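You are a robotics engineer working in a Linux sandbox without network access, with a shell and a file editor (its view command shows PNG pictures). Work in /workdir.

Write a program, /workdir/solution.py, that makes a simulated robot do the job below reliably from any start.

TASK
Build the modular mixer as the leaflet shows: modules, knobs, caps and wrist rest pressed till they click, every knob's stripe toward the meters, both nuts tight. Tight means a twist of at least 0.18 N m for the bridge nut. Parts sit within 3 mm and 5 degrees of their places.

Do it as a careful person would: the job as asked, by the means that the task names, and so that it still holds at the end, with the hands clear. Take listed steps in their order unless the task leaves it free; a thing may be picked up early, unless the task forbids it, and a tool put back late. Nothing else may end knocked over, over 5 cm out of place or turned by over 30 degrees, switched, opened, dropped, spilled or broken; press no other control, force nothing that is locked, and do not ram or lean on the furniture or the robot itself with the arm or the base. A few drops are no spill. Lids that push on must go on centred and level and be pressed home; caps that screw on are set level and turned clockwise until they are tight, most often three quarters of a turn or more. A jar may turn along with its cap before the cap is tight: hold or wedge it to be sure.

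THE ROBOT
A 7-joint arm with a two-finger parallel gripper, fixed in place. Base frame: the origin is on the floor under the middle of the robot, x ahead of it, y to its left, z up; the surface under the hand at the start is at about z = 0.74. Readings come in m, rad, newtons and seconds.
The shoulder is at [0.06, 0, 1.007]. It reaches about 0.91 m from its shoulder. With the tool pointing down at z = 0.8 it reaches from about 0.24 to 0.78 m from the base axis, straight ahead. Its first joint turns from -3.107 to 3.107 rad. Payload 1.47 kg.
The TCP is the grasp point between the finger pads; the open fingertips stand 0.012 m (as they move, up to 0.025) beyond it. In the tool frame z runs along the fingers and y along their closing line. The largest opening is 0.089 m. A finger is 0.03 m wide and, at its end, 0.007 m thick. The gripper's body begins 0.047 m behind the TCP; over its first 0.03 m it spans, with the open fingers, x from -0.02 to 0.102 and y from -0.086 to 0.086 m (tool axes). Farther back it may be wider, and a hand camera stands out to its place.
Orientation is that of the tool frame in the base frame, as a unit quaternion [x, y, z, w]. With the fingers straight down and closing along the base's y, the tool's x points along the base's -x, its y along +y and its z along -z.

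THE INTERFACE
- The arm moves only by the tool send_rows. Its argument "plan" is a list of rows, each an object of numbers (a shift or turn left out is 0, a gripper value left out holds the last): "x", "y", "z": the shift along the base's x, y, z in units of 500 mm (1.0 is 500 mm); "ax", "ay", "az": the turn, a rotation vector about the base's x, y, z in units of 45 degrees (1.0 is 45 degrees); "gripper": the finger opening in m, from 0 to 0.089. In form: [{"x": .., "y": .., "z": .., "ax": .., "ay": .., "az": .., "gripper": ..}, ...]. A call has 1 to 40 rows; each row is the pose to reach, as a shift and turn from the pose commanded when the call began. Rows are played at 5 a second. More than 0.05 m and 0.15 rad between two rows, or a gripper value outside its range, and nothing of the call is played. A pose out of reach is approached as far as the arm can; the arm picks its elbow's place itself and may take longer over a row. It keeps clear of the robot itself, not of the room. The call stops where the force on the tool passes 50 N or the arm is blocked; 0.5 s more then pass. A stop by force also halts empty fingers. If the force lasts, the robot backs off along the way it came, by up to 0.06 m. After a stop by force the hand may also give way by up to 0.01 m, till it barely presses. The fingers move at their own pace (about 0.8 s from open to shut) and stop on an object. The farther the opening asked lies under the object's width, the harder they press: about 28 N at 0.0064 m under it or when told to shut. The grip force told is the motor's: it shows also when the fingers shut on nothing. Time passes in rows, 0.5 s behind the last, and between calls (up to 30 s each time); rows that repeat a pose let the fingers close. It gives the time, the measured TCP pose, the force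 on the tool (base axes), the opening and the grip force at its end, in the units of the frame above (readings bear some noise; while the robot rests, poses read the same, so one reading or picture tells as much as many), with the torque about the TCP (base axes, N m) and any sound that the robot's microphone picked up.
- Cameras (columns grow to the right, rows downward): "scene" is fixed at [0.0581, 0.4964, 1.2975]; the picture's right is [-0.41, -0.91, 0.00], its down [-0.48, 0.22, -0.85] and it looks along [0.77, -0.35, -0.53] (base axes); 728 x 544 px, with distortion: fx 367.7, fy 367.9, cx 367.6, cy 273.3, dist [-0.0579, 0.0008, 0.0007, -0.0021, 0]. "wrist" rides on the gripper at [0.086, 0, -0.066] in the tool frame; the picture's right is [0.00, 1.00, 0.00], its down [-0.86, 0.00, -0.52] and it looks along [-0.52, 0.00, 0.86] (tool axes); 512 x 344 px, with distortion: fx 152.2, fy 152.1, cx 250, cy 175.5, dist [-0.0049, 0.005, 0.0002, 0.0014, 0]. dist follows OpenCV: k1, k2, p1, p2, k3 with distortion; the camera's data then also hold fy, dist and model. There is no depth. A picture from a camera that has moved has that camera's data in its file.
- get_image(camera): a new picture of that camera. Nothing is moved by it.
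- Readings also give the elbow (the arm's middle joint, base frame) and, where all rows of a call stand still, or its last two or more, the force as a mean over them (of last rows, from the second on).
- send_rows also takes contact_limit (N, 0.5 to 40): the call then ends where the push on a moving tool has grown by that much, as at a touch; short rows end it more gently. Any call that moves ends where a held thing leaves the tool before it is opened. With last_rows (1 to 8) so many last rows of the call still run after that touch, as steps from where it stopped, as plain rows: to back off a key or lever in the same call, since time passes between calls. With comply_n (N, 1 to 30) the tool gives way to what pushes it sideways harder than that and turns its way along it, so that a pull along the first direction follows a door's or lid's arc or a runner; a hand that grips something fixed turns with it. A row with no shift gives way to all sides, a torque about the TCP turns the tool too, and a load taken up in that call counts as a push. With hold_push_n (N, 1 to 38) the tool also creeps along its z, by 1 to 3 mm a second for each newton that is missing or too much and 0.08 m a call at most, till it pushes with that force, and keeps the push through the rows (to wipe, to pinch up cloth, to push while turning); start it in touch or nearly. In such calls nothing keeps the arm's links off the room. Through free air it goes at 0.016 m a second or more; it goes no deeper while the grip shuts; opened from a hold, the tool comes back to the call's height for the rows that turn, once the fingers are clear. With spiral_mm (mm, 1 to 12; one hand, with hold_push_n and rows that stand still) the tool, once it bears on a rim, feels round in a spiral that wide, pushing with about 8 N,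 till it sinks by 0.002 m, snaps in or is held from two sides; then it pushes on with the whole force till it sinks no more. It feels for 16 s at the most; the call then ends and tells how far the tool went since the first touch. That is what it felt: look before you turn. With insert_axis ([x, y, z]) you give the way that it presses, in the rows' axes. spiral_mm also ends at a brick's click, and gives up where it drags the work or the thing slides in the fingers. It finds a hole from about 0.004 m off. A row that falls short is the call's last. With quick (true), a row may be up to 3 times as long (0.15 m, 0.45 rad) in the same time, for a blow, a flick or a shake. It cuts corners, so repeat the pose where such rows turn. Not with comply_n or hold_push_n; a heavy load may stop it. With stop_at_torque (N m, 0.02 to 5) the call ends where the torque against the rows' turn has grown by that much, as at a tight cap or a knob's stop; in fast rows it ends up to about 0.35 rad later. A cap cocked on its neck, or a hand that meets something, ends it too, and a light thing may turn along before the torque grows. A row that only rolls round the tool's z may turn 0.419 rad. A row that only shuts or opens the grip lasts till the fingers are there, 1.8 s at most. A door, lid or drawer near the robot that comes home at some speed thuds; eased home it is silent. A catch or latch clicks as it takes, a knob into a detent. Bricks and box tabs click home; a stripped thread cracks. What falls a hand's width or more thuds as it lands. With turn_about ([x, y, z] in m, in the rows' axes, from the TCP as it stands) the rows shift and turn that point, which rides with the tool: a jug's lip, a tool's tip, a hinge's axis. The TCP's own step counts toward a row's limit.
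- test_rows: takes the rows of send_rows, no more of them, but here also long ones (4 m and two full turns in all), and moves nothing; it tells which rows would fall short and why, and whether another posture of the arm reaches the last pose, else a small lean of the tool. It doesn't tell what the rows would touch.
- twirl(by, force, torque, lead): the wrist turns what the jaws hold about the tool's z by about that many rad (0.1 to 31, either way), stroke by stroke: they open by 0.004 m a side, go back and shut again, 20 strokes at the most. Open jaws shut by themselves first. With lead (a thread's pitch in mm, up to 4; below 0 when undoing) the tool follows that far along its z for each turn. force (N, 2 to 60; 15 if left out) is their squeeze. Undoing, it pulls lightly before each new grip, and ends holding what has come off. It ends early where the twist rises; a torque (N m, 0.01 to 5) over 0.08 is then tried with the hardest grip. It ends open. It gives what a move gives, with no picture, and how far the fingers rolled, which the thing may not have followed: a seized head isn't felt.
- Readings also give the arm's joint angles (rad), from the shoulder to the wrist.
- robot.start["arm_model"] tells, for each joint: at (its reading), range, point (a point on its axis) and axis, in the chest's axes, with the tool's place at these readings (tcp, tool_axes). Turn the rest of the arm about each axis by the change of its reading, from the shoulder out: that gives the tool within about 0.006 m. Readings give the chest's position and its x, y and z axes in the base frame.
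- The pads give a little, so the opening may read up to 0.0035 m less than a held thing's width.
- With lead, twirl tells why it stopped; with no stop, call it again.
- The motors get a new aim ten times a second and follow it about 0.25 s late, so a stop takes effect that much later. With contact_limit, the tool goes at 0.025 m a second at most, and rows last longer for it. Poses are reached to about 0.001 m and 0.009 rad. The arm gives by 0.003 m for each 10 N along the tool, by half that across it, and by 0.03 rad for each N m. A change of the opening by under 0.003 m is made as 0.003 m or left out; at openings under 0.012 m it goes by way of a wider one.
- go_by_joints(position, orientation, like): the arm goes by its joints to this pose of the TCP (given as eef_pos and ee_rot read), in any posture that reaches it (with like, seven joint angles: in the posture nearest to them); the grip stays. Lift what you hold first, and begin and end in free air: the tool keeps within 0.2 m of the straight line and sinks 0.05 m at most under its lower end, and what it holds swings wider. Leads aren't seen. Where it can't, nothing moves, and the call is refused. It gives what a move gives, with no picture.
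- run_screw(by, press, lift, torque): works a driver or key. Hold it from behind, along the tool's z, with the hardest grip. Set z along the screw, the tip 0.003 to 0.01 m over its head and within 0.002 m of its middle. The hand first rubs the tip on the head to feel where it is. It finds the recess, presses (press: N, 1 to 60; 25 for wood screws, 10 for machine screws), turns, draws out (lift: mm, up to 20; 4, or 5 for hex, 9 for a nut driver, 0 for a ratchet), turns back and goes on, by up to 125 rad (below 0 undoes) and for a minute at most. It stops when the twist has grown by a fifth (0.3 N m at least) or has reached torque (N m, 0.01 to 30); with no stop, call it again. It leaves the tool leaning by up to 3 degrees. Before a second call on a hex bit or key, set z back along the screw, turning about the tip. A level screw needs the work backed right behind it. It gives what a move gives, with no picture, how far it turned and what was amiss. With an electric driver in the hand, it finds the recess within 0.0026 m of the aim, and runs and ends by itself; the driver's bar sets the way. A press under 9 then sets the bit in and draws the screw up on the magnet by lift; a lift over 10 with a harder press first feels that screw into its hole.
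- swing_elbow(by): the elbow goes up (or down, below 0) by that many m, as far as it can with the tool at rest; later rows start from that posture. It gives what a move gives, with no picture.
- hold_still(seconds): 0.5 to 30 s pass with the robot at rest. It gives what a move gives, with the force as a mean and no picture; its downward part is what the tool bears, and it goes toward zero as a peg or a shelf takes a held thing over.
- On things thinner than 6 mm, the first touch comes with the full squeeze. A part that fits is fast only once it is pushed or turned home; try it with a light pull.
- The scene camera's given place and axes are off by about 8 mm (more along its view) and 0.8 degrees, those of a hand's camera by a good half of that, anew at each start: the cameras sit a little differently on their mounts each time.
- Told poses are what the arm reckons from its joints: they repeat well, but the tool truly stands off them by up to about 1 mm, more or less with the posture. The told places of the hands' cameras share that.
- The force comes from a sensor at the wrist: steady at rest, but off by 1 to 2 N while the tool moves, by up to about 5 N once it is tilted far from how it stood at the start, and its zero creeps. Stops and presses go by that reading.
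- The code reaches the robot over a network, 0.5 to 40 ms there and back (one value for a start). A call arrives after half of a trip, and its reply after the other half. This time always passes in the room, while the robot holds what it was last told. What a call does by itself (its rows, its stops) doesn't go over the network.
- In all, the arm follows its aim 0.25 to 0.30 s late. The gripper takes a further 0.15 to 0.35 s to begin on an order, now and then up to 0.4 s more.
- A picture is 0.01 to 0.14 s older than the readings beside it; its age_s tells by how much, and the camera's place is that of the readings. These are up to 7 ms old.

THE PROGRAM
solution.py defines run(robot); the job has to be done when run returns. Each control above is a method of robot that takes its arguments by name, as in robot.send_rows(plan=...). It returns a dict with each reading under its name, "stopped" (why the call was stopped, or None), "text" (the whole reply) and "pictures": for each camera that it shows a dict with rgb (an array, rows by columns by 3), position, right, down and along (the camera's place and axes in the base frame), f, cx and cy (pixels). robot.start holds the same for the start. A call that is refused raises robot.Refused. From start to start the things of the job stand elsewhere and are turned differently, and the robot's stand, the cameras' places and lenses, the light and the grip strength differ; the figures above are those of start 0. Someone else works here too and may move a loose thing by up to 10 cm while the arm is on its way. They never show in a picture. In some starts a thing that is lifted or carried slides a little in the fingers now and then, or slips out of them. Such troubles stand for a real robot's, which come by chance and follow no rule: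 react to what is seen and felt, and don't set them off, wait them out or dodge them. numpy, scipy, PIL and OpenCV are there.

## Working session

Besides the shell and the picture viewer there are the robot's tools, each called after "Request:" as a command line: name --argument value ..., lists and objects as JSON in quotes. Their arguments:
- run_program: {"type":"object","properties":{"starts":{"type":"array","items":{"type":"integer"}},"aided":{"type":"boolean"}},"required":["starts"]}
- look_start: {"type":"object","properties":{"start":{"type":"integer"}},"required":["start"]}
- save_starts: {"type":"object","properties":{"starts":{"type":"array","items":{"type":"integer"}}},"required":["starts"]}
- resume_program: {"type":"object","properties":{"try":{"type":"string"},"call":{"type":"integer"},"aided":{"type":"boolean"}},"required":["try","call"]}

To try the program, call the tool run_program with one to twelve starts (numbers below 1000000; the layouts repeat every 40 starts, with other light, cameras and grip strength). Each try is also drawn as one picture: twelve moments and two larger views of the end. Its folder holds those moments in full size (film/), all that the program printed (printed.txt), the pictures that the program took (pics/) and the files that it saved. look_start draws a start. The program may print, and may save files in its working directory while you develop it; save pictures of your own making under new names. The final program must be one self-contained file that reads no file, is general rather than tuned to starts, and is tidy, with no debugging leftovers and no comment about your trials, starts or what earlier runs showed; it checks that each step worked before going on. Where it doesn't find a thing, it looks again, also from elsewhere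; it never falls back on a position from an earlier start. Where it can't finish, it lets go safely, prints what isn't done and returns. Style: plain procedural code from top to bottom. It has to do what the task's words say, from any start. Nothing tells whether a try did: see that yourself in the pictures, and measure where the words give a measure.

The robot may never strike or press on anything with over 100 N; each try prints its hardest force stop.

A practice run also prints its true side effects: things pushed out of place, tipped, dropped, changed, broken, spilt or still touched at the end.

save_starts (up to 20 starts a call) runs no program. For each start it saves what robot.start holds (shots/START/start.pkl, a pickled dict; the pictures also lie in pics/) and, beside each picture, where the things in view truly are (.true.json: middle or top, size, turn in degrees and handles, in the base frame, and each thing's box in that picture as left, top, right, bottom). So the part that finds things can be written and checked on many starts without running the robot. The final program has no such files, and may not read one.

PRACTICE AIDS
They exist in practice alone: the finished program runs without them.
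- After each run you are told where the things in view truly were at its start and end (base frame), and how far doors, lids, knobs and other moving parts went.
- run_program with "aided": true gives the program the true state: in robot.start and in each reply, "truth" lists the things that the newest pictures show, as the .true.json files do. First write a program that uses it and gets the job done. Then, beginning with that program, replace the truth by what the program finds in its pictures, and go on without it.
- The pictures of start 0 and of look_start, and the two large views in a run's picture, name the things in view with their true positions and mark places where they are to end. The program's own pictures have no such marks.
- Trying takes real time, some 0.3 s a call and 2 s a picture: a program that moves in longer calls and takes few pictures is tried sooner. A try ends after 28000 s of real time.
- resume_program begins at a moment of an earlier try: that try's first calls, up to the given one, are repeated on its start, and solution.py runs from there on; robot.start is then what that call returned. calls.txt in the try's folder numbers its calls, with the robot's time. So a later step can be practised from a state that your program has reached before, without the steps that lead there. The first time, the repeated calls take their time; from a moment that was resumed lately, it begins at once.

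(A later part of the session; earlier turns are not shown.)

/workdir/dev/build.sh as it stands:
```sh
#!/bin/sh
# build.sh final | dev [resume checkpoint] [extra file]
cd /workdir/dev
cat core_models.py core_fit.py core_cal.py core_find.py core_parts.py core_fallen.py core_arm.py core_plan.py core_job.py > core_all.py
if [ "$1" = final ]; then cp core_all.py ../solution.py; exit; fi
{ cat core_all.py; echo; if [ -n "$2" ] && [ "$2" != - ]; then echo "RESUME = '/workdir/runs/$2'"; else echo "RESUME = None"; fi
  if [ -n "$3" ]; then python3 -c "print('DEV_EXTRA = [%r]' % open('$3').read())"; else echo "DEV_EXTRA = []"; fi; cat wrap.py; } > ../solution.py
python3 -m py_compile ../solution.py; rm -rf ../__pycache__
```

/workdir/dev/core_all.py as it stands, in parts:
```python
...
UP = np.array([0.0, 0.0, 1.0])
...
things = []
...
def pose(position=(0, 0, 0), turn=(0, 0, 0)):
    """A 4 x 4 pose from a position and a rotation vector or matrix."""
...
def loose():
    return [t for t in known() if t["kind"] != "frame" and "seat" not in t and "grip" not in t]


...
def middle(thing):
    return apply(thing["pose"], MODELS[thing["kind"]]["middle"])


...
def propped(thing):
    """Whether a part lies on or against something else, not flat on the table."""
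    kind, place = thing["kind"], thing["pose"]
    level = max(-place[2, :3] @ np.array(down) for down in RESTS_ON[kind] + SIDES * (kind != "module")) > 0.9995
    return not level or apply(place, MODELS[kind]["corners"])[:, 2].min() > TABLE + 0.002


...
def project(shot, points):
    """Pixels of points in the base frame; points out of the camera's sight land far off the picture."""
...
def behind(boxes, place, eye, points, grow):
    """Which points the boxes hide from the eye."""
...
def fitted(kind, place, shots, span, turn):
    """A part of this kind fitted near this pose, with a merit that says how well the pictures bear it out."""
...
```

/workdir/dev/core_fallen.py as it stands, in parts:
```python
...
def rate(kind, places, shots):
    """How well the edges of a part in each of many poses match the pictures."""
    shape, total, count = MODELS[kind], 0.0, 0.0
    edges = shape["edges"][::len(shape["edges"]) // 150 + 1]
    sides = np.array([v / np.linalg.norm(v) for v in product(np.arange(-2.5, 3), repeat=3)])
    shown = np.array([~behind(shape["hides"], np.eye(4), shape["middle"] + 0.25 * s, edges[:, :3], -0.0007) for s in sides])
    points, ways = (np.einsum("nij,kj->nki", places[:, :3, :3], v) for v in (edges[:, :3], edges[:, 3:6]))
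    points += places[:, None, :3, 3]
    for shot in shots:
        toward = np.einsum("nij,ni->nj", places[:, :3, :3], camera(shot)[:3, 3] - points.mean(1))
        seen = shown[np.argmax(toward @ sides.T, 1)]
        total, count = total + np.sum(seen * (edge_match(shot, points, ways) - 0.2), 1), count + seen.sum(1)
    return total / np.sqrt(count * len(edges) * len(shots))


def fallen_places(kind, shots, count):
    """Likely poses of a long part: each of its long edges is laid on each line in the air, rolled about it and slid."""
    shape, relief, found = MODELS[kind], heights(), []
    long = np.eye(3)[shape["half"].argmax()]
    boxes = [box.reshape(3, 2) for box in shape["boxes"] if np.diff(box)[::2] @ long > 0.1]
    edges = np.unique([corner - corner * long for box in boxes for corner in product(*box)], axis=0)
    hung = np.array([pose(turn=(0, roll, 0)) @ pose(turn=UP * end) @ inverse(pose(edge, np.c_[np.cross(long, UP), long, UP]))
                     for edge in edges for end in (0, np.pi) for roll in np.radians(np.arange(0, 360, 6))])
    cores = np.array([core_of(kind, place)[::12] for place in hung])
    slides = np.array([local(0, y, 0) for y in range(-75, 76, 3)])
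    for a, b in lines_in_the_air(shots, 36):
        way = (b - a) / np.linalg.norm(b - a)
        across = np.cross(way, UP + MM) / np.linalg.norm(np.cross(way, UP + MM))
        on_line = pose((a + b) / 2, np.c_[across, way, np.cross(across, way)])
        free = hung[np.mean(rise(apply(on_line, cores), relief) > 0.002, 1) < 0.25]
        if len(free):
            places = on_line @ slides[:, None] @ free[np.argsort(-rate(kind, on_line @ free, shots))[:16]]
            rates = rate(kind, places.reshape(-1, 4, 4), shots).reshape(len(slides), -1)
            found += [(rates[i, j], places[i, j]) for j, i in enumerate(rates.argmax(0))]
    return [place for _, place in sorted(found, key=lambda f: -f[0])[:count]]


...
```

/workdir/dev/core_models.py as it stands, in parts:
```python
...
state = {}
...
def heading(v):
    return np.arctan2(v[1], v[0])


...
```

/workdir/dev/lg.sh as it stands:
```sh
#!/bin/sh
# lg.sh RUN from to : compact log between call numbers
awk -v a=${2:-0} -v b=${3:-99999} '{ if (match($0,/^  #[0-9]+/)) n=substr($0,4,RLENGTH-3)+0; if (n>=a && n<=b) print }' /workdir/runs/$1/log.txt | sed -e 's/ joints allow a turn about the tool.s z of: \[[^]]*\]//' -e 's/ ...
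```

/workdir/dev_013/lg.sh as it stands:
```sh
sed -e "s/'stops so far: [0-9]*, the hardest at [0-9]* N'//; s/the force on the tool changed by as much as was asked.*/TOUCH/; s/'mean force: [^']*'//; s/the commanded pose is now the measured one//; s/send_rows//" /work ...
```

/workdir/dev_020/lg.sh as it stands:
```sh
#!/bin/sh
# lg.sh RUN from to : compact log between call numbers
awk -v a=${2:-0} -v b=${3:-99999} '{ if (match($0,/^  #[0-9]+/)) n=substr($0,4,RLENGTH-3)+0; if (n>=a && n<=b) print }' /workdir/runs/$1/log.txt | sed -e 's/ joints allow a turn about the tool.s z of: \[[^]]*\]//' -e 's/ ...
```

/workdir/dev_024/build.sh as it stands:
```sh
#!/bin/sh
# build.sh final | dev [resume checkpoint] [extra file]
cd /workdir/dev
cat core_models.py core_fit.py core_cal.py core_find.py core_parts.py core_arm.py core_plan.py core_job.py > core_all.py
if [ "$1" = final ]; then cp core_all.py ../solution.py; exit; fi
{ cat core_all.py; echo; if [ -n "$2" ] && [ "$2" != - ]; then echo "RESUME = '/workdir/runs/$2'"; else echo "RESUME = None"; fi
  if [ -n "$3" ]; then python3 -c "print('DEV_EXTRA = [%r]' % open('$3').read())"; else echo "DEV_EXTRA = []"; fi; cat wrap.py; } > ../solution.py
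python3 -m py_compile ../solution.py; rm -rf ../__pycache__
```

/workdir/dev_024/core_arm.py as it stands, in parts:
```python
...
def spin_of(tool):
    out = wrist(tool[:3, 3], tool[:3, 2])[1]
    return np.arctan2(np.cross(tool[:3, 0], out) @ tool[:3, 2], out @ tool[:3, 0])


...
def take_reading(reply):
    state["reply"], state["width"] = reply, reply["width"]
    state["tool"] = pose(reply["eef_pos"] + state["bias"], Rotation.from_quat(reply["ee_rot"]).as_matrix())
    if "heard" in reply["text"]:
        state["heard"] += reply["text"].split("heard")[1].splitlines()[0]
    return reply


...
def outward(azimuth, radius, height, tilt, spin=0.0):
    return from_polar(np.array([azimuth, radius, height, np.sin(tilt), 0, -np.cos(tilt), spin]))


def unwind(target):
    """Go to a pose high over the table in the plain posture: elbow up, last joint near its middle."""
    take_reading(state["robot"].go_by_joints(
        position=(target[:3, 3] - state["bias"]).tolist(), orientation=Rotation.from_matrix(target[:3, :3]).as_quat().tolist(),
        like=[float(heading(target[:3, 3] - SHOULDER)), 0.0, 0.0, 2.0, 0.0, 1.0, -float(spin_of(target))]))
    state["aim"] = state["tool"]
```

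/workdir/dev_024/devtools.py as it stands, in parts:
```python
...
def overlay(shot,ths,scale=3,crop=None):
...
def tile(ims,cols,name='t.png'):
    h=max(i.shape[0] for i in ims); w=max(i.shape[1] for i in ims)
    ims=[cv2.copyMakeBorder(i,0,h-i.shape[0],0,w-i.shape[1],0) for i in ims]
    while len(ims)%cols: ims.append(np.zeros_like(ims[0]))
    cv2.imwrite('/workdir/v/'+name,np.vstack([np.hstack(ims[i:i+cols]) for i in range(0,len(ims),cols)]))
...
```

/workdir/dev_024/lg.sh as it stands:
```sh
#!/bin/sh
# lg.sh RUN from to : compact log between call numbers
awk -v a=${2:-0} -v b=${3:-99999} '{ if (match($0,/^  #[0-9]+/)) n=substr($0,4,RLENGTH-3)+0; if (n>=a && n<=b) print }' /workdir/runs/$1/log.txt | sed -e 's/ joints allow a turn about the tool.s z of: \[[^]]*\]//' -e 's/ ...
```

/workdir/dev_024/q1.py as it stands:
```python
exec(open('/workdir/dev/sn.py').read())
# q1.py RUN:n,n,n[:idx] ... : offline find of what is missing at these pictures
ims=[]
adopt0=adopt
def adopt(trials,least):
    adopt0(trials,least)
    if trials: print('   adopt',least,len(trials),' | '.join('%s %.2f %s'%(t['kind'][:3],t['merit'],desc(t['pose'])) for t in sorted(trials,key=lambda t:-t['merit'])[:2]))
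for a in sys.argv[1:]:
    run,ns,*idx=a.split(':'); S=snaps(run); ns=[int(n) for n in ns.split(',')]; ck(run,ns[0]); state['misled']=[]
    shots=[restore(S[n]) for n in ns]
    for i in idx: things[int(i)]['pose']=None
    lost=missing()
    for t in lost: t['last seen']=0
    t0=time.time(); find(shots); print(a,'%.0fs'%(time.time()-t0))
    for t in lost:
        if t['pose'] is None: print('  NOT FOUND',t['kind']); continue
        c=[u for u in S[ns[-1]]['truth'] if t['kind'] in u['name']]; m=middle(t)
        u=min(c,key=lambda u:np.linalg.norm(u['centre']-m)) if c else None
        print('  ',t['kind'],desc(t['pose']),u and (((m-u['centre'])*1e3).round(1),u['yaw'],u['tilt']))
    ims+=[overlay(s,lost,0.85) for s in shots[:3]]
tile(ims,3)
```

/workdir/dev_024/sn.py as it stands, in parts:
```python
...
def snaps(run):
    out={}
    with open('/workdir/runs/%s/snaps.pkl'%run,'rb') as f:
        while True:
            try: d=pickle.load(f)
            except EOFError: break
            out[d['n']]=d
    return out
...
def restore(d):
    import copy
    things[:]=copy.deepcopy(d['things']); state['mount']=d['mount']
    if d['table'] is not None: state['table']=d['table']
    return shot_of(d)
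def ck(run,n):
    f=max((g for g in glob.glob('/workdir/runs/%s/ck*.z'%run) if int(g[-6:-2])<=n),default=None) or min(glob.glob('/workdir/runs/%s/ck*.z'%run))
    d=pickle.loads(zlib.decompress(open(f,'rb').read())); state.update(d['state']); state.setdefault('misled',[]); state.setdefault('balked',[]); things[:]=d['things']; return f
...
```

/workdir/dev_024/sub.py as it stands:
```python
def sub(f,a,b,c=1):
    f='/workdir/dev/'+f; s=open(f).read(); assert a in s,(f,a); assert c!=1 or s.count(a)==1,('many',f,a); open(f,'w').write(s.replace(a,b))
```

```bash
cd /workdir; sh dev/lg.sh 025_start219 0 228 150 | grep -v '^#\|^above\|^lined\|^FEED\|^PRESS\|^frame\|^grip' | grep -i 'module1\|FOUND\|RECOVER' | head -50; export OMP_NUM_THREADS=1; cat > /tmp/d2.py <<'EOF'
exec(open('/workdir/dev/sn.py').read())
run='025_start219'; S=snaps(run); ck(run,230)
for n in (230,232,240,242,284):
    s=restore(S[n]); t=things[1]; P=t['pose']; t['pose']=None
    print(n,['%.2f'%fitted('module',P@pose(turn=UP*e),[s],0.006,0.04)['merit'] for e in (0,np.pi)])
EOF
python3 /tmp/d2.py; python3 dev/sn.py 1.25 025_start219 230 284
```

```text
FOUND 5s mount (6.4 0.2 0.8|0.2 0.1 0.4) missing []
ADVANCE module1.None tries 0 call 29
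confirm @31 module1.None True 0.82 (603.5 262.3 739.8|-89.1 0.0 -0.0) moved 0.1 ERR[-0.5 -0.7 0.1|-0.1] tilt 0 mast
inspect module1.master (603.5 262.3 739.8|-89.1 0.0 -0.0) ERR[-0.5 -0.7 0.1|-0.1] tilt 0 mast
PLAN module1.master cost 0.08 w8 tilt 0 spin -2.0 seat (66.0 -2.0 7.7|0.0 0.0 0.0) 0.3s
confirm @33 module1.master True 0.83 (603.9 263.2 739.8|-89.2 0.0 -0.0) moved 1.0 ERR[-0.1 0.2 0.2|-0.2] tilt 0 mast
INJECT drop module1.master (50.0 65.0 97.3|-17.6 -0.0 -0.2)
LOSE module1.master (670.5 63.7 837.2|-11.7 -0.0 -0.2) call 40 by ['advance', 'mount', 'line_up', 'still_held']
RECOVER ['module1.master'] call 42
FOUND 9s mount (6.4 0.2 0.8|0.2 0.1 0.4) missing []
module1.master (789.6 -13.0 777.2|6.1 61.5 -179.8) 
LOSE module1.master (788.2 -11.4 777.2|6.1 61.5 -179.8) call 54 by ['recover', 'inspect', 'confirm']
confirm @54 module1.master False 0.33 None  
RECOVER ['module1.master'] call 54
FOUND 13s mount (6.4 0.2 0.8|0.2 0.1 0.4) missing []
module1.master (670.6 61.0 783.4|169.9 -0.6 -4.6) ERR[-0.5 -2.2 0.7|179.9] tilt 4 mast
confirm @66 module1.master True 0.60 (671.1 62.4 783.4|169.9 -0.6 -4.6) moved 1.4 ERR[-0.1 -0.9 0.7|179.9] tilt 4 mast
inspect module1.master (671.1 62.4 783.4|169.9 -0.6 -4.6) ERR[-0.1 -0.9 0.7|179.9] tilt 4 mast
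ADVANCE module1.master tries 3 call 66
confirm @72 module1.master True 0.59 (671.1 62.3 783.4|169.8 -0.6 -4.6) moved 0.1 ERR[-0.0 -1.0 0.7|179.8] tilt 4 mast
inspect module1.master (671.1 62.3 783.4|169.8 -0.6 -4.6) ERR[-0.0 -1.0 0.7|179.8] tilt 4 mast
PLAN module1.master cost 0.00 w8 tilt 5 spin -0.3 land (448.0 416.0 739.8|-170.2 -0.0 -0.0) side [ 0.  0. -1.] 1.0s
confirm @74 module1.master True 0.62 (670.7 62.2 783.4|169.6 -0.6 -4.6) moved 0.3 ERR[-0.4 -1.1 0.7|179.6] tilt 4 mast
ADVANCE module1.master tries 4 call 78
confirm @84 module1.master True 0.60 (671.0 63.4 783.4|169.6 -0.6 -4.6) moved 1.3 ERR[-0.1 -0.9 0.7|179.6] tilt 4 mast
inspect module1.master (671.0 63.4 783.4|169.6 -0.6 -4.6) ERR[-0.1 -0.9 0.7|179.6] tilt 4 mast
PLAN module1.master cost 0.23 w8 tilt 13 spin -0.3 land (448.0 416.0 739.8|-170.4 0.0 0.0) side [ 0.  0. -1.] 1.0s
confirm @86 module1.master True 0.61 (669.9 63.4 783.4|168.5 -0.6 -4.6) moved 1.2 ERR[-1.3 -0.8 0.7|178.5] tilt 4 mast
ADVANCE module1.master tries 5 call 90
confirm @96 module1.master True 0.61 (671.4 63.8 783.4|169.7 -0.6 -4.6) moved 1.6 ERR[0.3 -0.5 -0.3|179.7] tilt 4 mast
inspect module1.master (671.4 63.8 783.4|169.7 -0.6 -4.6) ERR[0.3 -0.5 -0.3|179.7] tilt 4 mast
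PLAN module1.master cost 0.23 w8 tilt 12 spin -0.3 land (448.0 416.0 739.8|-170.3 0.0 0.0) side [ 0.  0. -1.] 0.9s
confirm @98 module1.master True 0.68 (671.1 64.0 783.4|169.7 -0.6 -4.6) moved 0.4 ERR[0.0 -0.2 -0.3|179.7] tilt 4 mast
ADVANCE module1.master tries 6 call 102
confirm @108 module1.master True 0.60 (671.9 64.3 783.4|170.2 -0.6 -4.6) moved 0.9 ERR[-0.2 -1.0 -0.3|-179.8] tilt 4 mast
inspect module1.master (671.9 64.3 783.4|170.2 -0.6 -4.6) ERR[-0.2 -1.0 -0.3|-179.8] tilt 4 mast
PLAN module1.master cost 0.42 w8 tilt 5 spin -0.3 land (448.0 416.0 739.8|-169.9 0.0 0.0) side [ 0.  0. -1.] 1.0s
confirm @110 module1.master True 0.61 (671.9 64.8 783.4|170.0 -0.6 -4.6) moved 0.5 ERR[-0.2 -0.5 -0.3|-180.0] tilt 4 mast
ADVANCE module1.master tries 7 call 114
confirm @120 module1.master True 0.60 (671.9 65.3 783.4|170.2 -0.6 -4.6) moved 0.5 ERR[-0.2 -1.0 -0.3|-179.8] tilt 4 mast
inspect module1.master (671.9 65.3 783.4|170.2 -0.6 -4.6) ERR[-0.2 -1.0 -0.3|-179.8] tilt 4 mast
PLAN module1.master cost 0.43 w24 tilt 5 spin 1.3 land (448.0 416.0 739.8|-169.8 0.0 0.0) side [ 0.  0. -1.] 1.0s
confirm @122 module1.master True 0.66 (672.0 65.1 783.4|170.0 -0.6 -4.6) moved 0.2 ERR[-0.1 -1.1 -0.3|-180.0] tilt 4 mast
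ADVANCE module1.master tries 8 call 228
230 ['0.74', '0.86']
232 ['0.69', '0.86']
240 ['0.69', '0.83']
242 ['0.78', '0.92']
284 ['0.82', '0.93']
```

View /workdir/v/t.png

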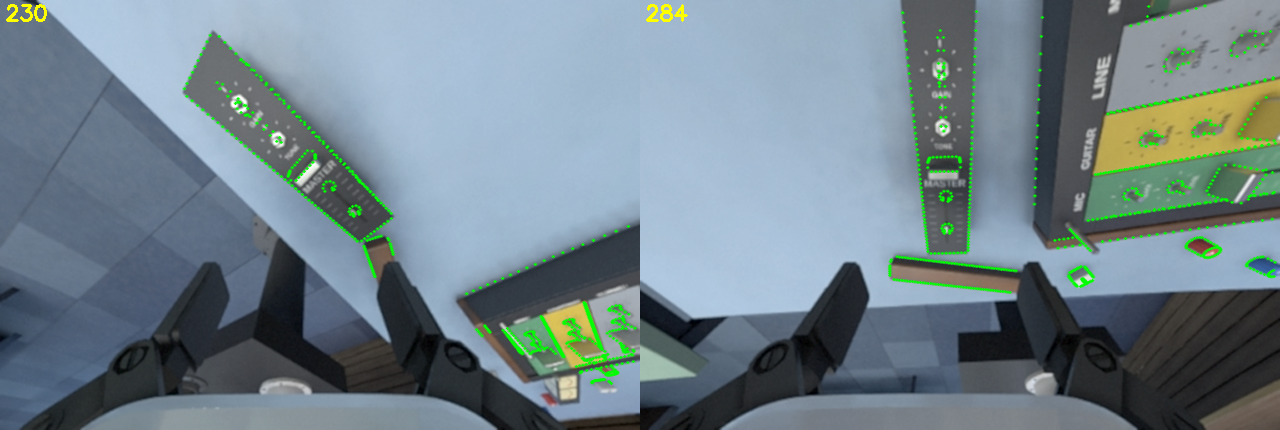

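```bash
cd /workdir; export OMP_NUM_THREADS=1; for k in 213:325 215:275 221:290 222:485; do r=025_start${k%:*}; echo == $r; sh dev/lg.sh $r ${k#*:} 9999 150 | grep -v '^#\|^above\|^lined\|^FEED\|^PRESS\|^frame\|^grip\|^inspect' | awk '/INJECT/{f=1} f' | head -13; done; python3 - <<'EOF'
exec(open('/workdir/dev/sn.py').read())
ims=[]
for k in (213,215,221,222):
    S=snaps('025_start%d'%k); ns=sorted(S)[-3:]
    for n in ns:
        s=restore(S[n]); t=[t for t in loose() if propped(t)]
        P=middle(t[0]) if t else middle(things[0])
        u=project(s,P); im=overlay(s,t,3.2); im=cv2.getRectSubPix(im,(430,290),tuple(map(float,(u+.5)*3.2))); cv2.putText(im,'%d:%d'%(k,n),(5,20),0,0.7,(0,255,255),2); ims.append(im)
tile(ims,3)
EOF
```

```text
== 025_start213
INJECT drop knob10.blue (44.2 2.6 75.8|33.4 -0.2 -0.1)
LOSE knob10.blue (625.5 -17.6 815.8|-56.4 -0.2 -0.1) call 333 by ['advance', 'mount', 'line_up', 'still_held']
RECOVER ['knob10.blue'] call 335
FOUND 3s mount (0.4 -1.9 10.9|0.2 -0.4 -0.1) missing []
knob10.blue (625.1 -18.0 784.7|-53.3 -0.0 -0.0) ERR[1.1 1.0 -0.3|-0.3] tilt 0 push
confirm @347 knob10.blue True 0.80 (625.2 -17.9 784.7|-52.6 -0.0 -0.0) moved 0.0 ERR[1.2 1.1 -0.3|0.4] tilt 0 push
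ADVANCE knob10.blue tries 2 call 347
confirm @353 knob10.blue True 0.79 (625.2 -17.8 784.7|-53.0 0.0 -0.0) moved 0.0 ERR[1.2 1.2 -0.3|0.0] tilt 0 push
PLAN none knob10.blue
CLEAR None
ADVANCE knob10.blue tries 3 call 353
confirm @359 knob10.blue True 0.82 (625.3 -17.8 784.7|-52.1 -0.0 -0.0) moved 0.0 ERR[1.3 1.2 -0.3|0.9] tilt 0 push
PLAN none knob10.blue
== 025_start215
INJECT drop knob10.blue (56.9 5.9 76.9|26.2 -0.2 -0.1)
LOSE knob10.blue (536.4 2.3 816.7|-61.6 -0.1 -0.0) call 279 by ['advance', 'mount', 'line_up', 'still_held']
RECOVER ['knob10.blue'] call 281
FOUND 3s mount (3.0 -1.5 -9.7|-0.1 0.1 -0.6) missing []
knob10.blue (534.7 20.6 794.0|-50.2 -0.0 -90.0) ERR[-0.4 -0.6 -0.0|-176.2] tilt 90 push
confirm @293 knob10.blue True 1.00 (534.5 20.8 793.9|-54.2 0.1 -92.1) moved 0.0 ERR[-0.2 -0.9 -0.5|179.8] tilt 90 push
ADVANCE knob10.blue tries 2 call 293
confirm @301 knob10.blue True 0.96 (534.6 21.0 793.9|-54.5 0.1 -91.9) moved 0.1 ERR[-0.1 -0.8 -0.4|179.5] tilt 90 push
PLAN none knob10.blue
CLEAR None
ADVANCE knob10.blue tries 3 call 301
confirm @307 knob10.blue True 0.97 (534.8 20.7 793.8|-52.3 -0.0 -91.3) moved 0.0 ERR[-0.1 -0.8 -0.4|-178.3] tilt 90 push
PLAN none knob10.blue
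== 025_start221
INJECT drop knob10.blue (36.4 12.9 76.4|22.1 -0.1 0.0)
LOSE knob10.blue (483.3 -28.8 816.4|-74.3 -0.1 0.0) call 295 by ['advance', 'mount', 'line_up', 'still_held']
RECOVER ['knob10.blue'] call 297
FOUND 3s mount (-4.0 -2.2 -1.8|0.2 -0.1 0.1) missing []
knob10.blue (482.4 -29.3 784.7|-70.8 -0.0 -0.0) ERR[0.4 -0.3 -0.3|-0.8] tilt 0 push
confirm @309 knob10.blue True 0.87 (482.5 -29.5 784.7|-69.5 -0.0 -0.0) moved 0.0 ERR[0.5 -0.5 -0.3|0.5] tilt 0 push
ADVANCE knob10.blue tries 2 call 309
confirm @315 knob10.blue True 0.85 (482.5 -29.5 784.7|-69.1 0.0 -0.0) moved 0.0 ERR[0.5 -0.5 -0.3|0.9] tilt 0 push
PLAN none knob10.blue
CLEAR None
ADVANCE knob10.blue tries 3 call 315
confirm @321 knob10.blue True 0.86 (482.4 -29.4 784.7|-70.1 -0.0 -0.0) moved 0.0 ERR[0.4 -0.4 -0.3|-0.1] tilt 0 push
PLAN none knob10.blue
== 025_start222
INJECT drop cap15.white (24.5 -68.6 72.6|134.0 -0.1 -0.1)
LOSE cap15.white (503.1 94.7 812.6|34.5 0.0 -0.2) call 490 by ['advance', 'mount', 'line_up', 'still_held']
RECOVER ['cap15.white'] call 492
FOUND 15s mount (-3.6 2.6 2.5|0.1 0.5 0.3) missing ['cap15.white']
FOUND 83s mount (-3.6 2.6 2.5|0.1 0.5 0.3) missing ['cap15.white']
FOUND 19s mount (-3.6 2.6 2.5|0.1 0.5 0.3) missing ['cap15.white']
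RECOVER ['cap15.white'] call 546
FOUND 6s mount (-3.6 2.6 2.5|0.1 0.5 0.3) missing ['cap15.white']
FOUND 66s mount (-3.6 2.6 2.5|0.1 0.5 0.3) missing ['cap15.white']
FOUND 21s mount (-3.6 2.6 2.5|0.1 0.5 0.3) missing ['cap15.white']
RECOVER ['cap15.white'] call 602
FOUND 11s mount (-3.6 2.6 2.5|0.1 0.5 0.3) missing ['cap15.white']
FOUND 72s mount (-3.6 2.6 2.5|0.1 0.5 0.3) missing ['cap15.white']
```

View /workdir/v/t.png

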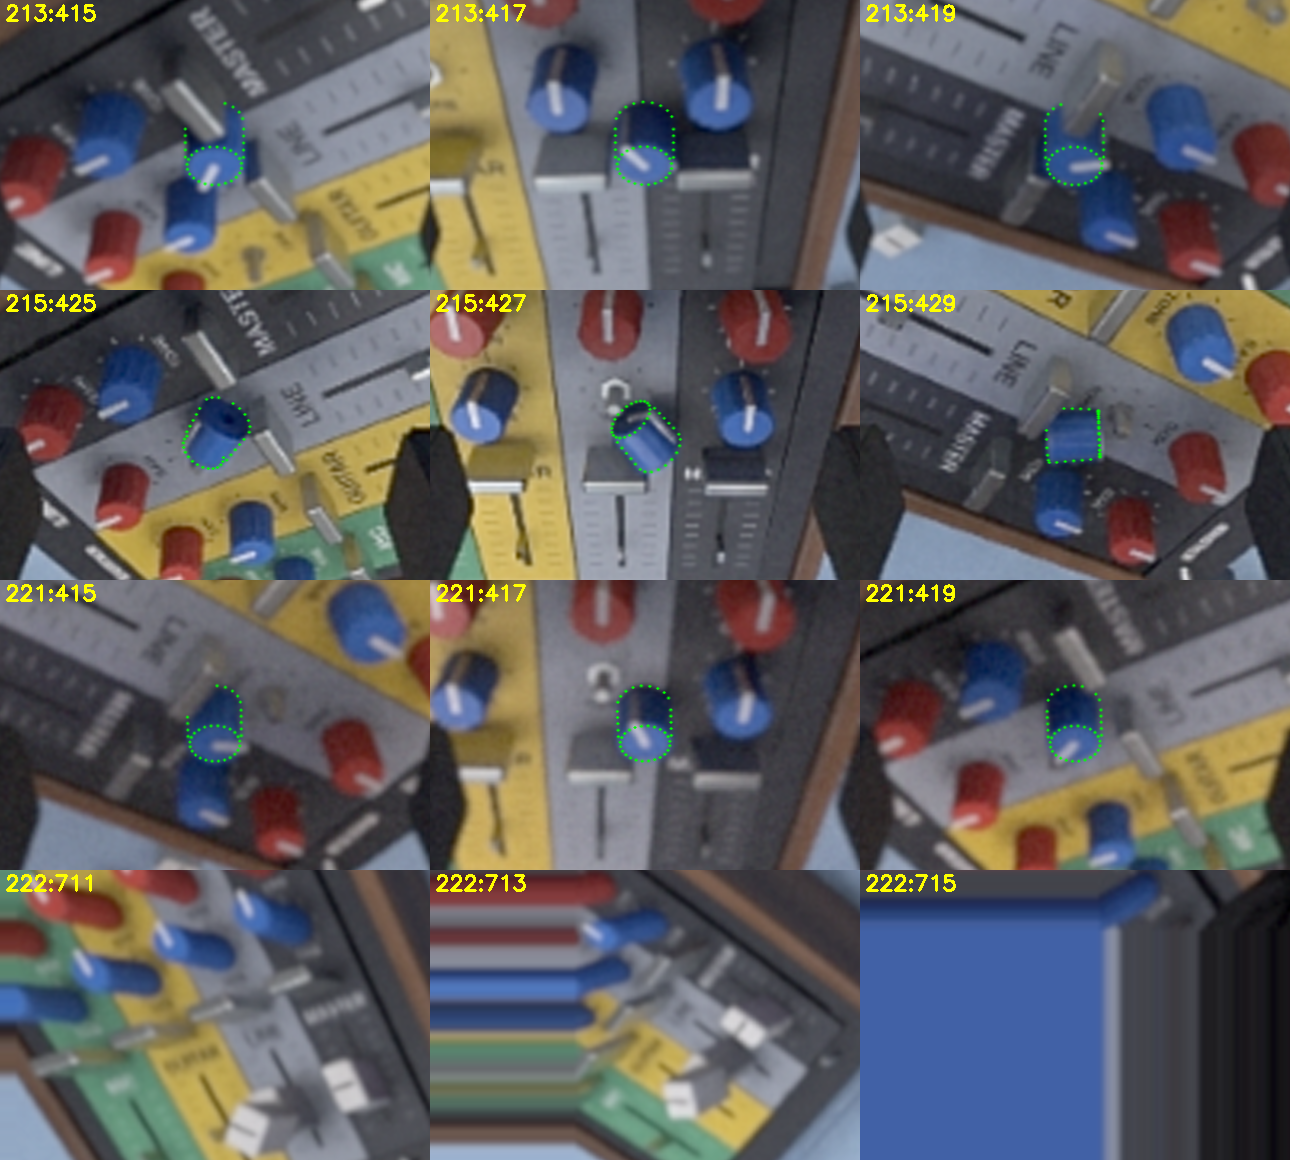

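```bash
cd /workdir; cat dev/slips.py | head -30; python3 dev/slips.py 014 015 018 019 020 2>&1 | tail -45 | cut -c1-170; for k in 214 216 218 220 223 212 217; do r=025_start$k; echo == $r; sh dev/lg.sh $r 0 9999 150 | grep -v '^#\|^above\|^lined\|^FEED\|^PRESS\|^frame\|^grip\|^confirm\|^ADV\|^REC\|^FOUND' | awk '/INJECT drop rest/{f=1} f' | head -7; done
```

```text
import re,glob,sys
runs=sorted(f for p in sys.argv[1:] for f in glob.glob('/workdir/runs/%s_*/log.txt'%p))
print(len(runs),'runs')
for f in runs:
    L=open(f).read().split('\n'); fr=None
    for i,l in enumerate(L):
        m=re.match(r'\s+frame0.None \((\S+) (\S+)',l)
        if m: fr=(float(m[1]),float(m[2]))
        if l.startswith('LOSE') and 'still_held' in l and 'pick' not in l and 'INJECT' not in ''.join(L[i-3:i]):
            name=l.split()[1].split('.')[0]
            nxt=next((x for x in L[i+1:] if x.strip().startswith(name+'.')),'')
            m=re.search(r'\((\S+) (\S+) (\S+)\|(\S+) (\S+) (\S+)\)',nxt)
            d='' if not m else 'rel %4.0f %4.0f z%3.0f pitch %s roll %s'%(float(m[1])-fr[0],float(m[2])-fr[1],float(m[3])-740,m[5],m[6])
            print(f.split('/')[3],name,re.search(r'call (\d+)',l)[1],'put' if 'put_down' in l else 'mnt',d)
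60 runs
014_start1 knob6 250 mnt rel  -52 -172 z  0 pitch 0.0 roll 0.0
014_start1 nut20 589 mnt rel  171 -228 z  0 pitch 0.0 roll -0.0
014_start35 knob10 1065 mnt rel   69 -168 z  0 pitch 0.0 roll -0.0
014_start35 rest18 3183 mnt rel -226   86 z 15 pitch 0.0 roll -90.0
014_start35 rest18 3533 put 
014_start63 knob6 1179 mnt rel  184  -56 z  0 pitch -0.0 roll 0.0
014_start9 module2 74 put rel  -41  318 z -0 pitch -0.0 roll -0.0
014_start94 bridge17 489 put rel  -18  173 z 18 pitch 0.0 roll 90.0
014_start94 rest18 933 mnt rel   40  202 z  0 pitch -0.0 roll 0.0
015_start1 module3 81 mnt rel   25  239 z -0 pitch 0.0 roll 0.0
015_start11 module4 122 mnt rel    2  222 z 20 pitch -87.5 roll 0.0
015_start11 module3 166 mnt rel  -51  421 z -0 pitch 0.0 roll 0.0
015_start17 module4 55 mnt rel   25  322 z -0 pitch 0.0 roll -0.0
018_start145 cap14 360 mnt rel  -94 -271 z  0 pitch -0.0 roll -0.0
018_start146 module2 41 mnt rel -225 -131 z -0 pitch 0.0 roll -0.0
018_start146 module1 60 put rel    0  138 z 20 pitch 87.5 roll -0.0
018_start148 module4 107 put rel  -78  438 z 20 pitch -87.5 roll -0.0
018_start149 bridge17 387 mnt rel   45 -194 z  0 pitch -0.0 roll -0.0
018_start149 nut19 477 mnt rel  -39 -303 z  0 pitch 0.0 roll -0.0
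018_start150 module1 43 mnt rel   18  181 z -0 pitch 0.0 roll 0.0
018_start150 bridge17 447 mnt rel   97 -286 z  0 pitch 0.0 roll 0.0
018_start35 rest18 438 mnt rel -296   47 z  0 pitch -0.0 roll 0.0
019_start140 nut20 486 mnt rel -162   42 z  0 pitch 0.0 roll -0.0
019_start140 nut19 509 mnt rel  -53 -332 z  0 pitch 0.0 roll 0.0
019_start146 nut20 445 mnt rel  -14 -520 z  0 pitch -0.0 roll -0.0
019_start146 nut20 465 mnt rel   -7 -496 z  0 pitch 0.0 roll 0.0
019_start174 module3 128 mnt rel  -10  454 z -0 pitch 0.0 roll -0.0
019_start174 cap16 337 mnt rel  176   46 z  0 pitch 0.0 roll -0.0
020_start191 module1 51 mnt rel   78  237 z -0 pitch 0.0 roll 0.0
020_start191 nut19 541 mnt rel  -16 -333 z  0 pitch -0.0 roll -0.0
020_start196 module3 128 put rel   65  399 z 20 pitch -87.5 roll -0.0
020_start196 bridge17 443 mnt rel   52 -295 z  0 pitch 0.0 roll 0.0
== 025_start214
INJECT drop rest18.None (-10.2 -57.6 76.3|14.4 0.1 0.0)
LOSE rest18.None (466.1 -73.3 816.3|23.0 0.1 0.0) call 589 by ['advance', 'mount', 'line_up', 'still_held']
== 025_start216
INJECT drop rest18.None (68.9 -22.4 76.2|7.5 0.2 0.0)
LOSE rest18.None (554.4 104.7 816.2|99.5 0.2 0.0) call 612 by ['advance', 'mount', 'line_up', 'still_held']
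== 025_start218
INJECT drop rest18.None (-132.7 -170.8 64.9|-168.4 -0.0 0.3)
LOSE rest18.None (371.9 236.9 804.9|100.2 -0.0 0.3) call 722 by ['advance', 'mount', 'line_up', 'still_held']
rest18.None (371.6 238.2 740.0|-80.0 0.0 -0.0) 
inspect rest18.None (371.6 238.1 740.0|-80.0 0.0 -0.0) 
== 025_start220
INJECT drop rest18.None (17.5 -61.5 73.3|6.0 -0.1 0.2)
LOSE rest18.None (598.3 27.6 813.3|97.9 -0.1 0.2) call 789 by ['advance', 'mount', 'line_up', 'still_held']
== 025_start223
INJECT drop rest18.None (-120.2 -111.4 73.4|-170.6 -0.0 0.3)
LOSE rest18.None (316.5 69.6 813.4|99.6 -0.0 0.3) call 622 by ['advance', 'mount', 'line_up', 'still_held']
== 025_start212
INJECT drop rest18.None (-31.8 -112.6 73.6|23.0 -0.2 -0.0)
LOSE rest18.None (374.6 31.7 813.7|-70.0 -0.2 -0.0) call 638 by ['advance', 'mount', 'line_up', 'still_held']
rest18.None (333.8 25.1 740.0|83.6 -0.0 0.0) 
inspect rest18.None (334.1 25.0 740.0|-96.4 0.0 -0.0) 
inspect rest18.None (334.2 25.0 740.0|-96.5 -0.0 -0.0) 
PLAN rest18.None cost 3.11 w30 tilt 26 spin -1.1 land (448.0 176.0 740.0|-176.5 -0.0 -0.0) side [ 0.  0. -1.] 1.1s
inspect rest18.None (334.1 25.0 740.0|-96.4 -0.0 0.0) 
== 025_start217
INJECT drop rest18.None (-156.7 -144.5 65.4|174.1 -0.2 -0.2)
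LOSE rest18.None (382.0 157.2 805.5|83.5 -0.2 -0.1) call 642 by ['advance', 'mount', 'line_up', 'still_held']
rest18.None (385.3 157.6 740.0|81.1 -0.0 -0.0) 
inspect rest18.None (385.0 157.4 740.0|81.0 -0.0 -0.0) 
inspect rest18.None (385.1 157.4 740.0|81.0 -0.0 -0.0) 
PLAN rest18.None cost 0.02 w30 tilt 0 spin 1.0 seat (0.0 -107.0 45.0|180.0 0.0 0.0) 0.3s
tamp rest18.None 1.3
```

```bash
cd /workdir/dev; export OMP_NUM_THREADS=1; python3 - <<'EOF'
exec(open('/workdir/dev/sub.py').read())
sub('core_fallen.py','''    sides = np.array([v / np.linalg.norm(v) for v in product(np.arange(-2.5, 3), repeat=3)])
    shown = np.array([~behind(shape["hides"], np.eye(4), shape["middle"] + 0.25 * s, edges[:, :3], -0.0007) for s in sides])
    points, ways = (np.einsum("nij,kj->nki", places[:, :3, :3], v) for v in (edges[:, :3], edges[:, 3:6]))
''','''    outside = edges[:, :3] + 0.75 * edges[:, 12:] * (edges[:, 6:9] + edges[:, 9:12])
    sides = np.array([v / np.linalg.norm(v) for v in product(np.arange(-2.5, 3), repeat=3)])
    shown = np.array([~behind(shape["hides"], np.eye(4), shape["middle"] + 0.25 * s, outside, -0.0007) for s in sides])
    points, ways = (np.einsum("nij,kj->nki", places[:, :3, :3], v) for v in (outside, edges[:, 3:6]))
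''')
sub('core_fallen.py','''for corner in product(*box)], axis=0)
''','''for corner in product(*box)], axis=0)
    edges -= 0.25 * shape["edges"][:, 12].max() * np.sign(edges - shape["middle"]) * (1 - long)
''')
EOF
sh build.sh dev; grep -h RECOVER ../runs/025_start{214,216,220,223}/log.txt | grep rest | awk '{print $NF}' | tr '\n' ' '; python3 q1.py 025_start214:591 025_start216:614 025_start220:791 025_start223:624
```

```text
591 624 661 694 614 688 763 837 762 791 860 931 624 692 760 828 025_start214:591
   fallen best ['0.65', '0.64', '0.64', '0.63']
   adopt 0.7 20 res 0.65 (466.4 -70.9 802.4 | 23.6 -0.3 11.7) | res 0.64 (465.3 -71.7 802.2 | -156.4 0.3 -9.5)
   10s
   rest (466.4 -70.9 802.4 | 23.6 -0.3 11.7) None
025_start216:614
   fallen best ['0.74', '0.74', '0.74', '0.74']
   adopt 0.7 20 res 0.74 (562.0 108.0 793.2 | -81.5 -2.7 20.0) | res 0.74 (562.0 107.9 793.2 | 98.5 2.7 -20.2)
   9s
   rest (562.0 108.0 793.2 | -81.5 -2.7 20.0) None
025_start220:791
   fallen best ['0.65', '0.65', '0.65', '0.65']
   adopt 0.7 20 res 0.65 (598.5 28.9 801.8 | -80.3 -0.1 3.7) | res 0.65 (598.5 28.9 801.8 | 99.7 0.1 -3.7)
   11s
   rest (598.5 28.9 801.8 | -80.3 -0.1 3.7) None
025_start223:624
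   fallen best ['0.75', '0.75', '0.75', '0.75']
   adopt 0.7 20 res 0.75 (309.0 80.6 779.6 | -71.1 -21.9 -6.2) | res 0.75 (309.0 80.6 779.6 | 108.9 21.9 6.2)
   9s
   rest (309.0 80.6 779.6 | -71.1 -21.9 -6.2) None
```

View /workdir/v/t.png

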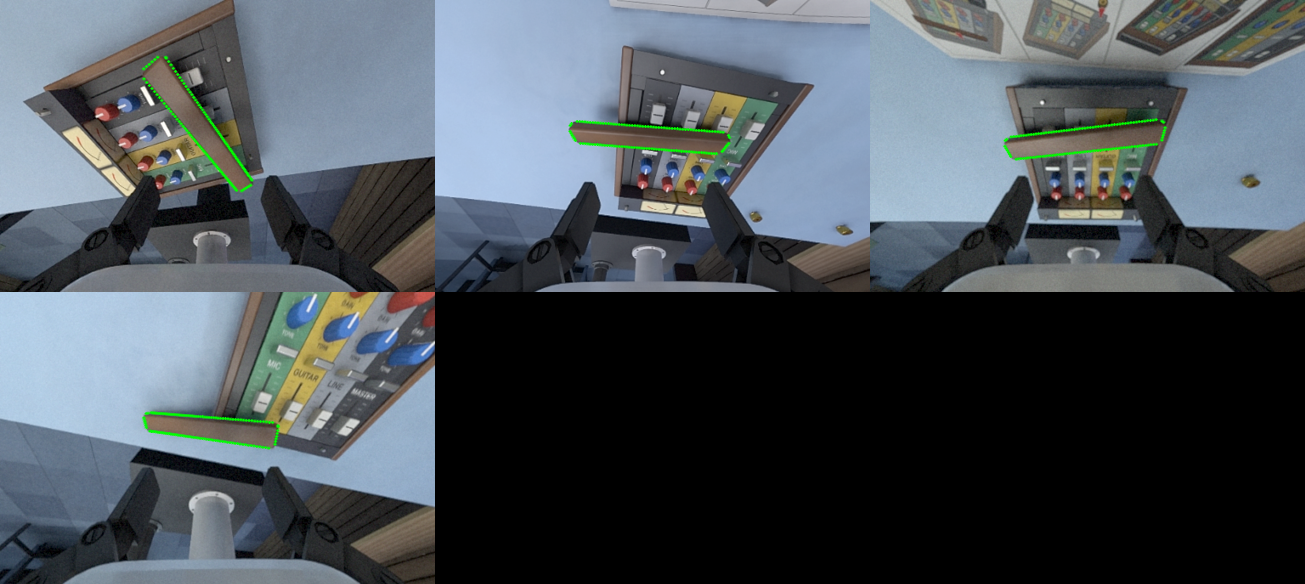

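```bash
cd /workdir; grep -n '^  #' runs/025_start218/log.txt | tail -22 | cut -c1-170; grep -c go_by_joints runs/025_*/log.txt | tr '\n' ' '; grep -h -B1 go_by_joints runs/025_*/log.txt | grep -v go_by | grep -o 'j3 .*' | awk '{print $2}' | sort -n | tr '\n' ' '; tail -3 runs/025_start218/calls.txt | cut -c1-600
```

```text
902:  #707 2 t1581 p[640.9 96.5 864.1] F[0.0 -0.1 0.0] Tz-0.01 w0.0 g23 j7 -1.26 j3 0.3 joints allow a turn about the tool's z of: [4.887, -2.269]
906:  #708 26 t1588 p[334.0 329.9 833.8] F[0.5 -0.2 0.1] Tz-0.01 w88.7 g0 j7 -1.94 j3 0.8 joints allow a turn about the tool's z of: [5.061, -1.745]
907:  #710 22 t1593 p[384.7 344.8 833.3] F[0.1 -0.2 -0.2] Tz-0.01 w88.7 g0 j7 0.12 j3 0.5 joints allow a turn about the tool's z of: [2.967, -3.665]
908:  #712 22 t1599 p[371.8 294.4 833.3] F[0.2 0.0 0.1] Tz-0.01 w88.7 g0 j7 2.07 j3 0.3 joints allow a turn about the tool's z of: [0.873, -5.061]
912:  #714 27 t1606 p[363.7 322.7 803.5] F[0.3 0.0 0.1] Tz0.00 w76.8 g0 j7 -0.59 j3 0.5 joints allow a turn about the tool's z of: [3.84, -2.967]
914:  #716 2 t1608 p[363.7 322.7 803.6] F[0.2 -0.1 0.2] Tz0.00 w41.5 g0 j7 -0.59 j3 0.5 joints allow a turn about the tool's z of: [3.84, -2.967]
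915:  #717 3 t1609 p[364.0 322.5 792.4] F[0.2 -0.1 0.1] Tz0.00 w41.5 g0 j7 -0.57 j3 0.5 joints allow a turn about the tool's z of: [3.84, -2.967]
916:  #718 6{'contact_limit': 6} t1611 p[363.6 322.1 768.4] F[0.4 -0.1 0.0] Tz0.00 w41.5 g0 j7 -0.53 j3 0.5 joints allow a turn about the tool's z of: [3.84, -3.142]
917:  #719 3 t1612 p[364.4 322.9 768.6] F[0.3 -0.1 0.0] Tz-0.01 w29.9 g28 j7 -0.53 j3 0.5 joints allow a turn about the tool's z of: [3.84, -3.142]
918:  #720 18 t1616 p[431.4 103.4 833.0] F[0.5 0.0 -0.6] Tz0.01 w29.9 g27 j7 -1.29 j3 0.3 joints allow a turn about the tool's z of: [4.363, -1.745]
919:  #721 12 t1620 p[371.0 237.5 833.5] F[0.5 -0.3 -0.7] Tz0.00 w29.9 g28 j7 -1.12 j3 0.5 joints allow a turn about the tool's z of: [4.189, -1.92]
921:  #722 3 t1621 p[371.0 237.5 833.5] F[0.4 -0.3 0.0] Tz-0.01 w42.3 g0 j7 -1.12 j3 0.5 joints allow a turn about the tool's z of: [4.189, -1.92]
923:  #723 3 t1622 p[371.0 237.5 833.5] F[0.4 -0.3 0.1] Tz0.00 w50.5 g0 j7 -1.12 j3 0.5 joints allow a turn about the tool's z of: [4.189, -1.92]
924:  #724 3 t1624 p[371.0 238.0 883.6] F[0.2 -0.3 -0.1] Tz-0.01 w50.5 g0 j7 -1.17 j3 0.5 joints allow a turn about the tool's z of: [4.712, -1.92]
927:  #725 13 t1627 p[375.5 234.6 900.7] F[0.1 -0.2 0.0] Tz0.00 w88.7 g0 j7 -2.17 j3 0.4 joints allow a turn about the tool's z of: [5.76, -0.873]
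928:  #727 22 t1632 p[367.0 233.6 900.1] F[0.5 -0.2 -0.1] Tz0.00 w88.7 g0 j7 -0.14 j3 0.6 joints allow a turn about the tool's z of: [3.665, -2.967]
929:  #729 22 t1638 p[370.4 241.7 900.3] F[0.3 -0.3 0.1] Tz0.00 w88.7 g0 j7 1.89 j3 0.9 joints allow a turn about the tool's z of: [1.571, -5.061]
933:  #731 9 t1648 p[374.3 208.7 833.9] F[0.4 0.0 0.3] Tz0.01 w88.7 g0 j7 1.90 j3 1.0 joints allow a turn about the tool's z of: [1.745, -5.061]
934:  #733 22 t1653 p[394.0 256.3 833.8] F[0.1 -0.2 0.1] Tz0.01 w88.7 g0 j7 0.09 j3 0.9 joints allow a turn about the tool's z of: [2.967, -3.84]
935:  #735 22 t1658 p[342.9 249.4 833.0] F[0.2 0.1 0.1] Tz0.01 w88.7 g0 j7 -2.15 j3 1.0 joints allow a turn about the tool's z of: [4.712, -0.873]
939:  #737 21 t1664 p[363.3 264.1 1000.1] F[0.1 -0.1 0.1] Tz0.01 w88.7 g0 j7 -0.60 j3 0.9 joints allow a turn about the tool's z of: [0.175, -3.84]
940:  #738 5 t1666 p[363.3 264.1 1000.1] F[0.1 -0.1 0.0] Tz0.01 w88.7 g0 j7 -0.60 j3 0.9 joints allow a turn about the tool's z of: [0.175, -3.84]
runs/025_start212/log.txt:7 runs/025_start213/log.txt:3 runs/025_start214/log.txt:2 runs/025_start215/log.txt:3 runs/025_start216/log.txt:7 runs/025_start217/log.txt:3 runs/025_start218/log.txt:5 runs/025_start219/log.txt:4 runs/025_start220/log.txt:7 runs/025_start221/log.txt:3 runs/025_start222/log.txt:8 runs/025_start223/log.txt:3 -2.7 -2.7 -2.5 -2.5 -2.5 -1.8 -0.9 -0.9 -0.9 -0.8 -0.8 -0.7 -0.7 -0.7 -0.6 -0.6 -0.6 -0.6 -0.5 0.4 0.4 0.5 0.7 0.7 0.7 0.7 0.7 0.7 0.7 0.8 0.8 0.8 0.8 0.8 0.9 0.9 0.9 2.4 2.4 2.6 2.7 2.7 2.7 736 1658.4 s get_image
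737 1664.1 s send_rows
738 1665.7 s send_rows
```

```bash
cd /workdir; cat dev/core_models.py dev/core_fit.py dev/core_arm.py > solution.py; cat >> solution.py <<'EOF'

def run(robot):
    state.update(robot=robot, bias=np.zeros(3), heard="")
    r = take_reading(robot.start); state["aim"] = state["tool"]
    print(np.round(r["joint angles"], 2), r["elbow"], spin_of(state["tool"]))
    az = heading(state["tool"][:3, 3])
    for radius, height, tilt, spin, daz in ((0.45, 1.0, 0.3, 0, 0), (0.45, 1.0, 0.3, 1.0, 0), (0.45, 1.0, 0.3, -1.0, 0), (0.55, 1.0, 0.3, 0, 0), (0.5, 0.93, 0.0, 0, 0), (0.45, 1.15, 0.3, 0, 0), (0.45, 1.0, 0.3, 0, -0.5)):
        try:
            unwind(outward(az + daz, radius, height, tilt, spin))
            print("ok", radius, height, tilt, spin, daz, np.round(state["reply"]["joint angles"], 2)); break
        except robot.Refused as e:
            print("refused", radius, height, tilt, spin, daz, e)
EOF
sed -i "s/j7 %.2f j3 %.1f' % (\(.*\)r\['joint angles'\]\[6\], r\['joint angles'\]\[2\])/j7 %.2f j3 %.1f J%s' % (\1r['joint angles'][6], r['joint angles'][2], ','.join('%.1f' % j for j in r['joint angles'][:6]))/" dev/wrap.py; grep -n "j3 %" dev/wrap.py | cut -c1-400; sed -i 's/s\/ j7 \[-0-9.\]\* j3 \[-0-9.\]\*\/\/;/s\/ J[-0-9.,]*\/\/; s\/ j7 [-0-9.]* j3 [-0-9.]*\/\/;/' dev/lg.sh; cat dev/lg.sh
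```

```text
34:            note('  #%d %s%s t%.0f p[%.1f %.1f %.1f] F[%.1f %.1f %.1f] Tz%.2f w%.1f g%.0f j7 %.2f j3 %.1f J%s' % (DEV['n'], len(kw['plan']) if 'plan' in kw else name, k or '', r['time_s'], *(np.array(r['eef_pos']) * 1e3), *r['wrist_force'], r['ft_torque'][2], r['width'] * 1e3, r['finger_force'], r['joint angles'][6], r['joint angles'][2], ','.join('%.1f' % j for j in r['joint angles'][:6])), *e
#!/bin/sh
# lg.sh RUN from to : compact log between call numbers
awk -v a=${2:-0} -v b=${3:-99999} '{ if (match($0,/^  #[0-9]+/)) n=substr($0,4,RLENGTH-3)+0; if (n>=a && n<=b) print }' /workdir/runs/$1/log.txt | sed -e 's/ joints allow a turn about the tool.s z of: \[[^]]*\]//' -e 's/; the commanded pose now lies.*//' -e "s/'contact_limit': /cl/; s/'hold_push_n': /hp/; s/ J[-0-9.,]*//; s/ j7 [-0-9.]* j3 [-0-9.]*//; s/ j7 [-0-9.]*//; s/^ *//" | cut -c1-${4:-200}
```

Request:
resume_program --try "025_start218" --call 737

```text
start 218: the program ran to its end; ended at 1666 s after 1 calls; force stops 0; side effects: none; picture: runs/026_start218/film.png
truly, at the start (base frame, m): mixer frame middle [0.538, 0.098, 0.783], turned -91.0 degrees; meter bridge middle [0.667, -0.145, 0.755], turned -69.0 degrees; microphone module middle [0.633, 0.57, 0.761], turned -167.0 degrees; guitar module middle [0.563, 0.267, 0.768], turned -88.0 degrees; line module middle [0.512, 0.589, 0.761], turned 165.0 degrees; master module middle [0.541, 0.356, 0.768], turned -85.0 degrees; push-on knob middle [0.391, -0.228, 0.749], turned -55.0 degrees; push-on knob middle [0.43, -0.14, 0.749], turned 103.0 degrees; push-on knob middle [0.426, -0.417, 0.749], turned -58.0 degrees; push-on knob middle [0.353, 0.058, 0.749], turned 61.0 degrees; push-on knob middle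 [0.464, -0.269, 0.749], turned 91.0 degrees; push-on knob middle [0.443, -0.33, 0.749], turned -57.0 degrees; push-on knob middle [0.557, -0.179, 0.749], turned -129.0 degrees; push-on knob middle [0.352, -0.101, 0.749], turned -90.0 degrees; fader cap middle [0.598, -0.377, 0.748], turned -63.0 degrees; fader cap middle [0.463, -0.066, 0.748], turned -71.0 degrees
truly, at the end (base frame, m): mixer frame middle [0.538, 0.098, 0.783], turned -91.0 degrees; meter bridge middle [0.641, 0.096, 0.8], turned -91.0 degrees; microphone module middle [0.537, 0.164, 0.776], turned -92.0 degrees; guitar module middle [0.536, 0.12, 0.776], turned -91.0 degrees; line module middle [0.535, 0.076, 0.776], turned -91.0 degrees; master module middle [0.533, 0.032, 0.776], turned -91.0 degrees; push-on knob middle [0.597, 0.075, 0.795], turned -91.0 degrees; push-on knob middle [0.599, 0.163, 0.795], turned -92.0 degrees; push-on knob middle [0.598, 0.119, 0.795], turned -90.0 degrees; push-on knob middle [0.595, 0.031, 0.795], turned -91.0 degrees; push-on knob middle [0.564, 0.12, 0.795], turned -92.0 degrees; push-on knob middle [0.561, 0.032, 0.795], turned -91.0 degrees; push-on knob middle [0.565, 0.164, 0.795], turned -91.0 degrees; push-on knob middle [0.563, 0.076, 0.795], turned -91.0 degrees; fader cap middle [0.477, 0.078, 0.793], turned -91.0 degrees; fader cap middle [0.479, 0.166, 0.793], turned -91.0 degrees
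[-0.37 -0.82  0.9   2.43  0.78  1.08 -0.6 ] [-0.1029, 0.1081, 1.232] -0.001497910665383504
ok 0.45 1.0 0.3 0 0 [ 0.86 -0.46 -0.12  2.48 -0.11  0.83  0.09]
```

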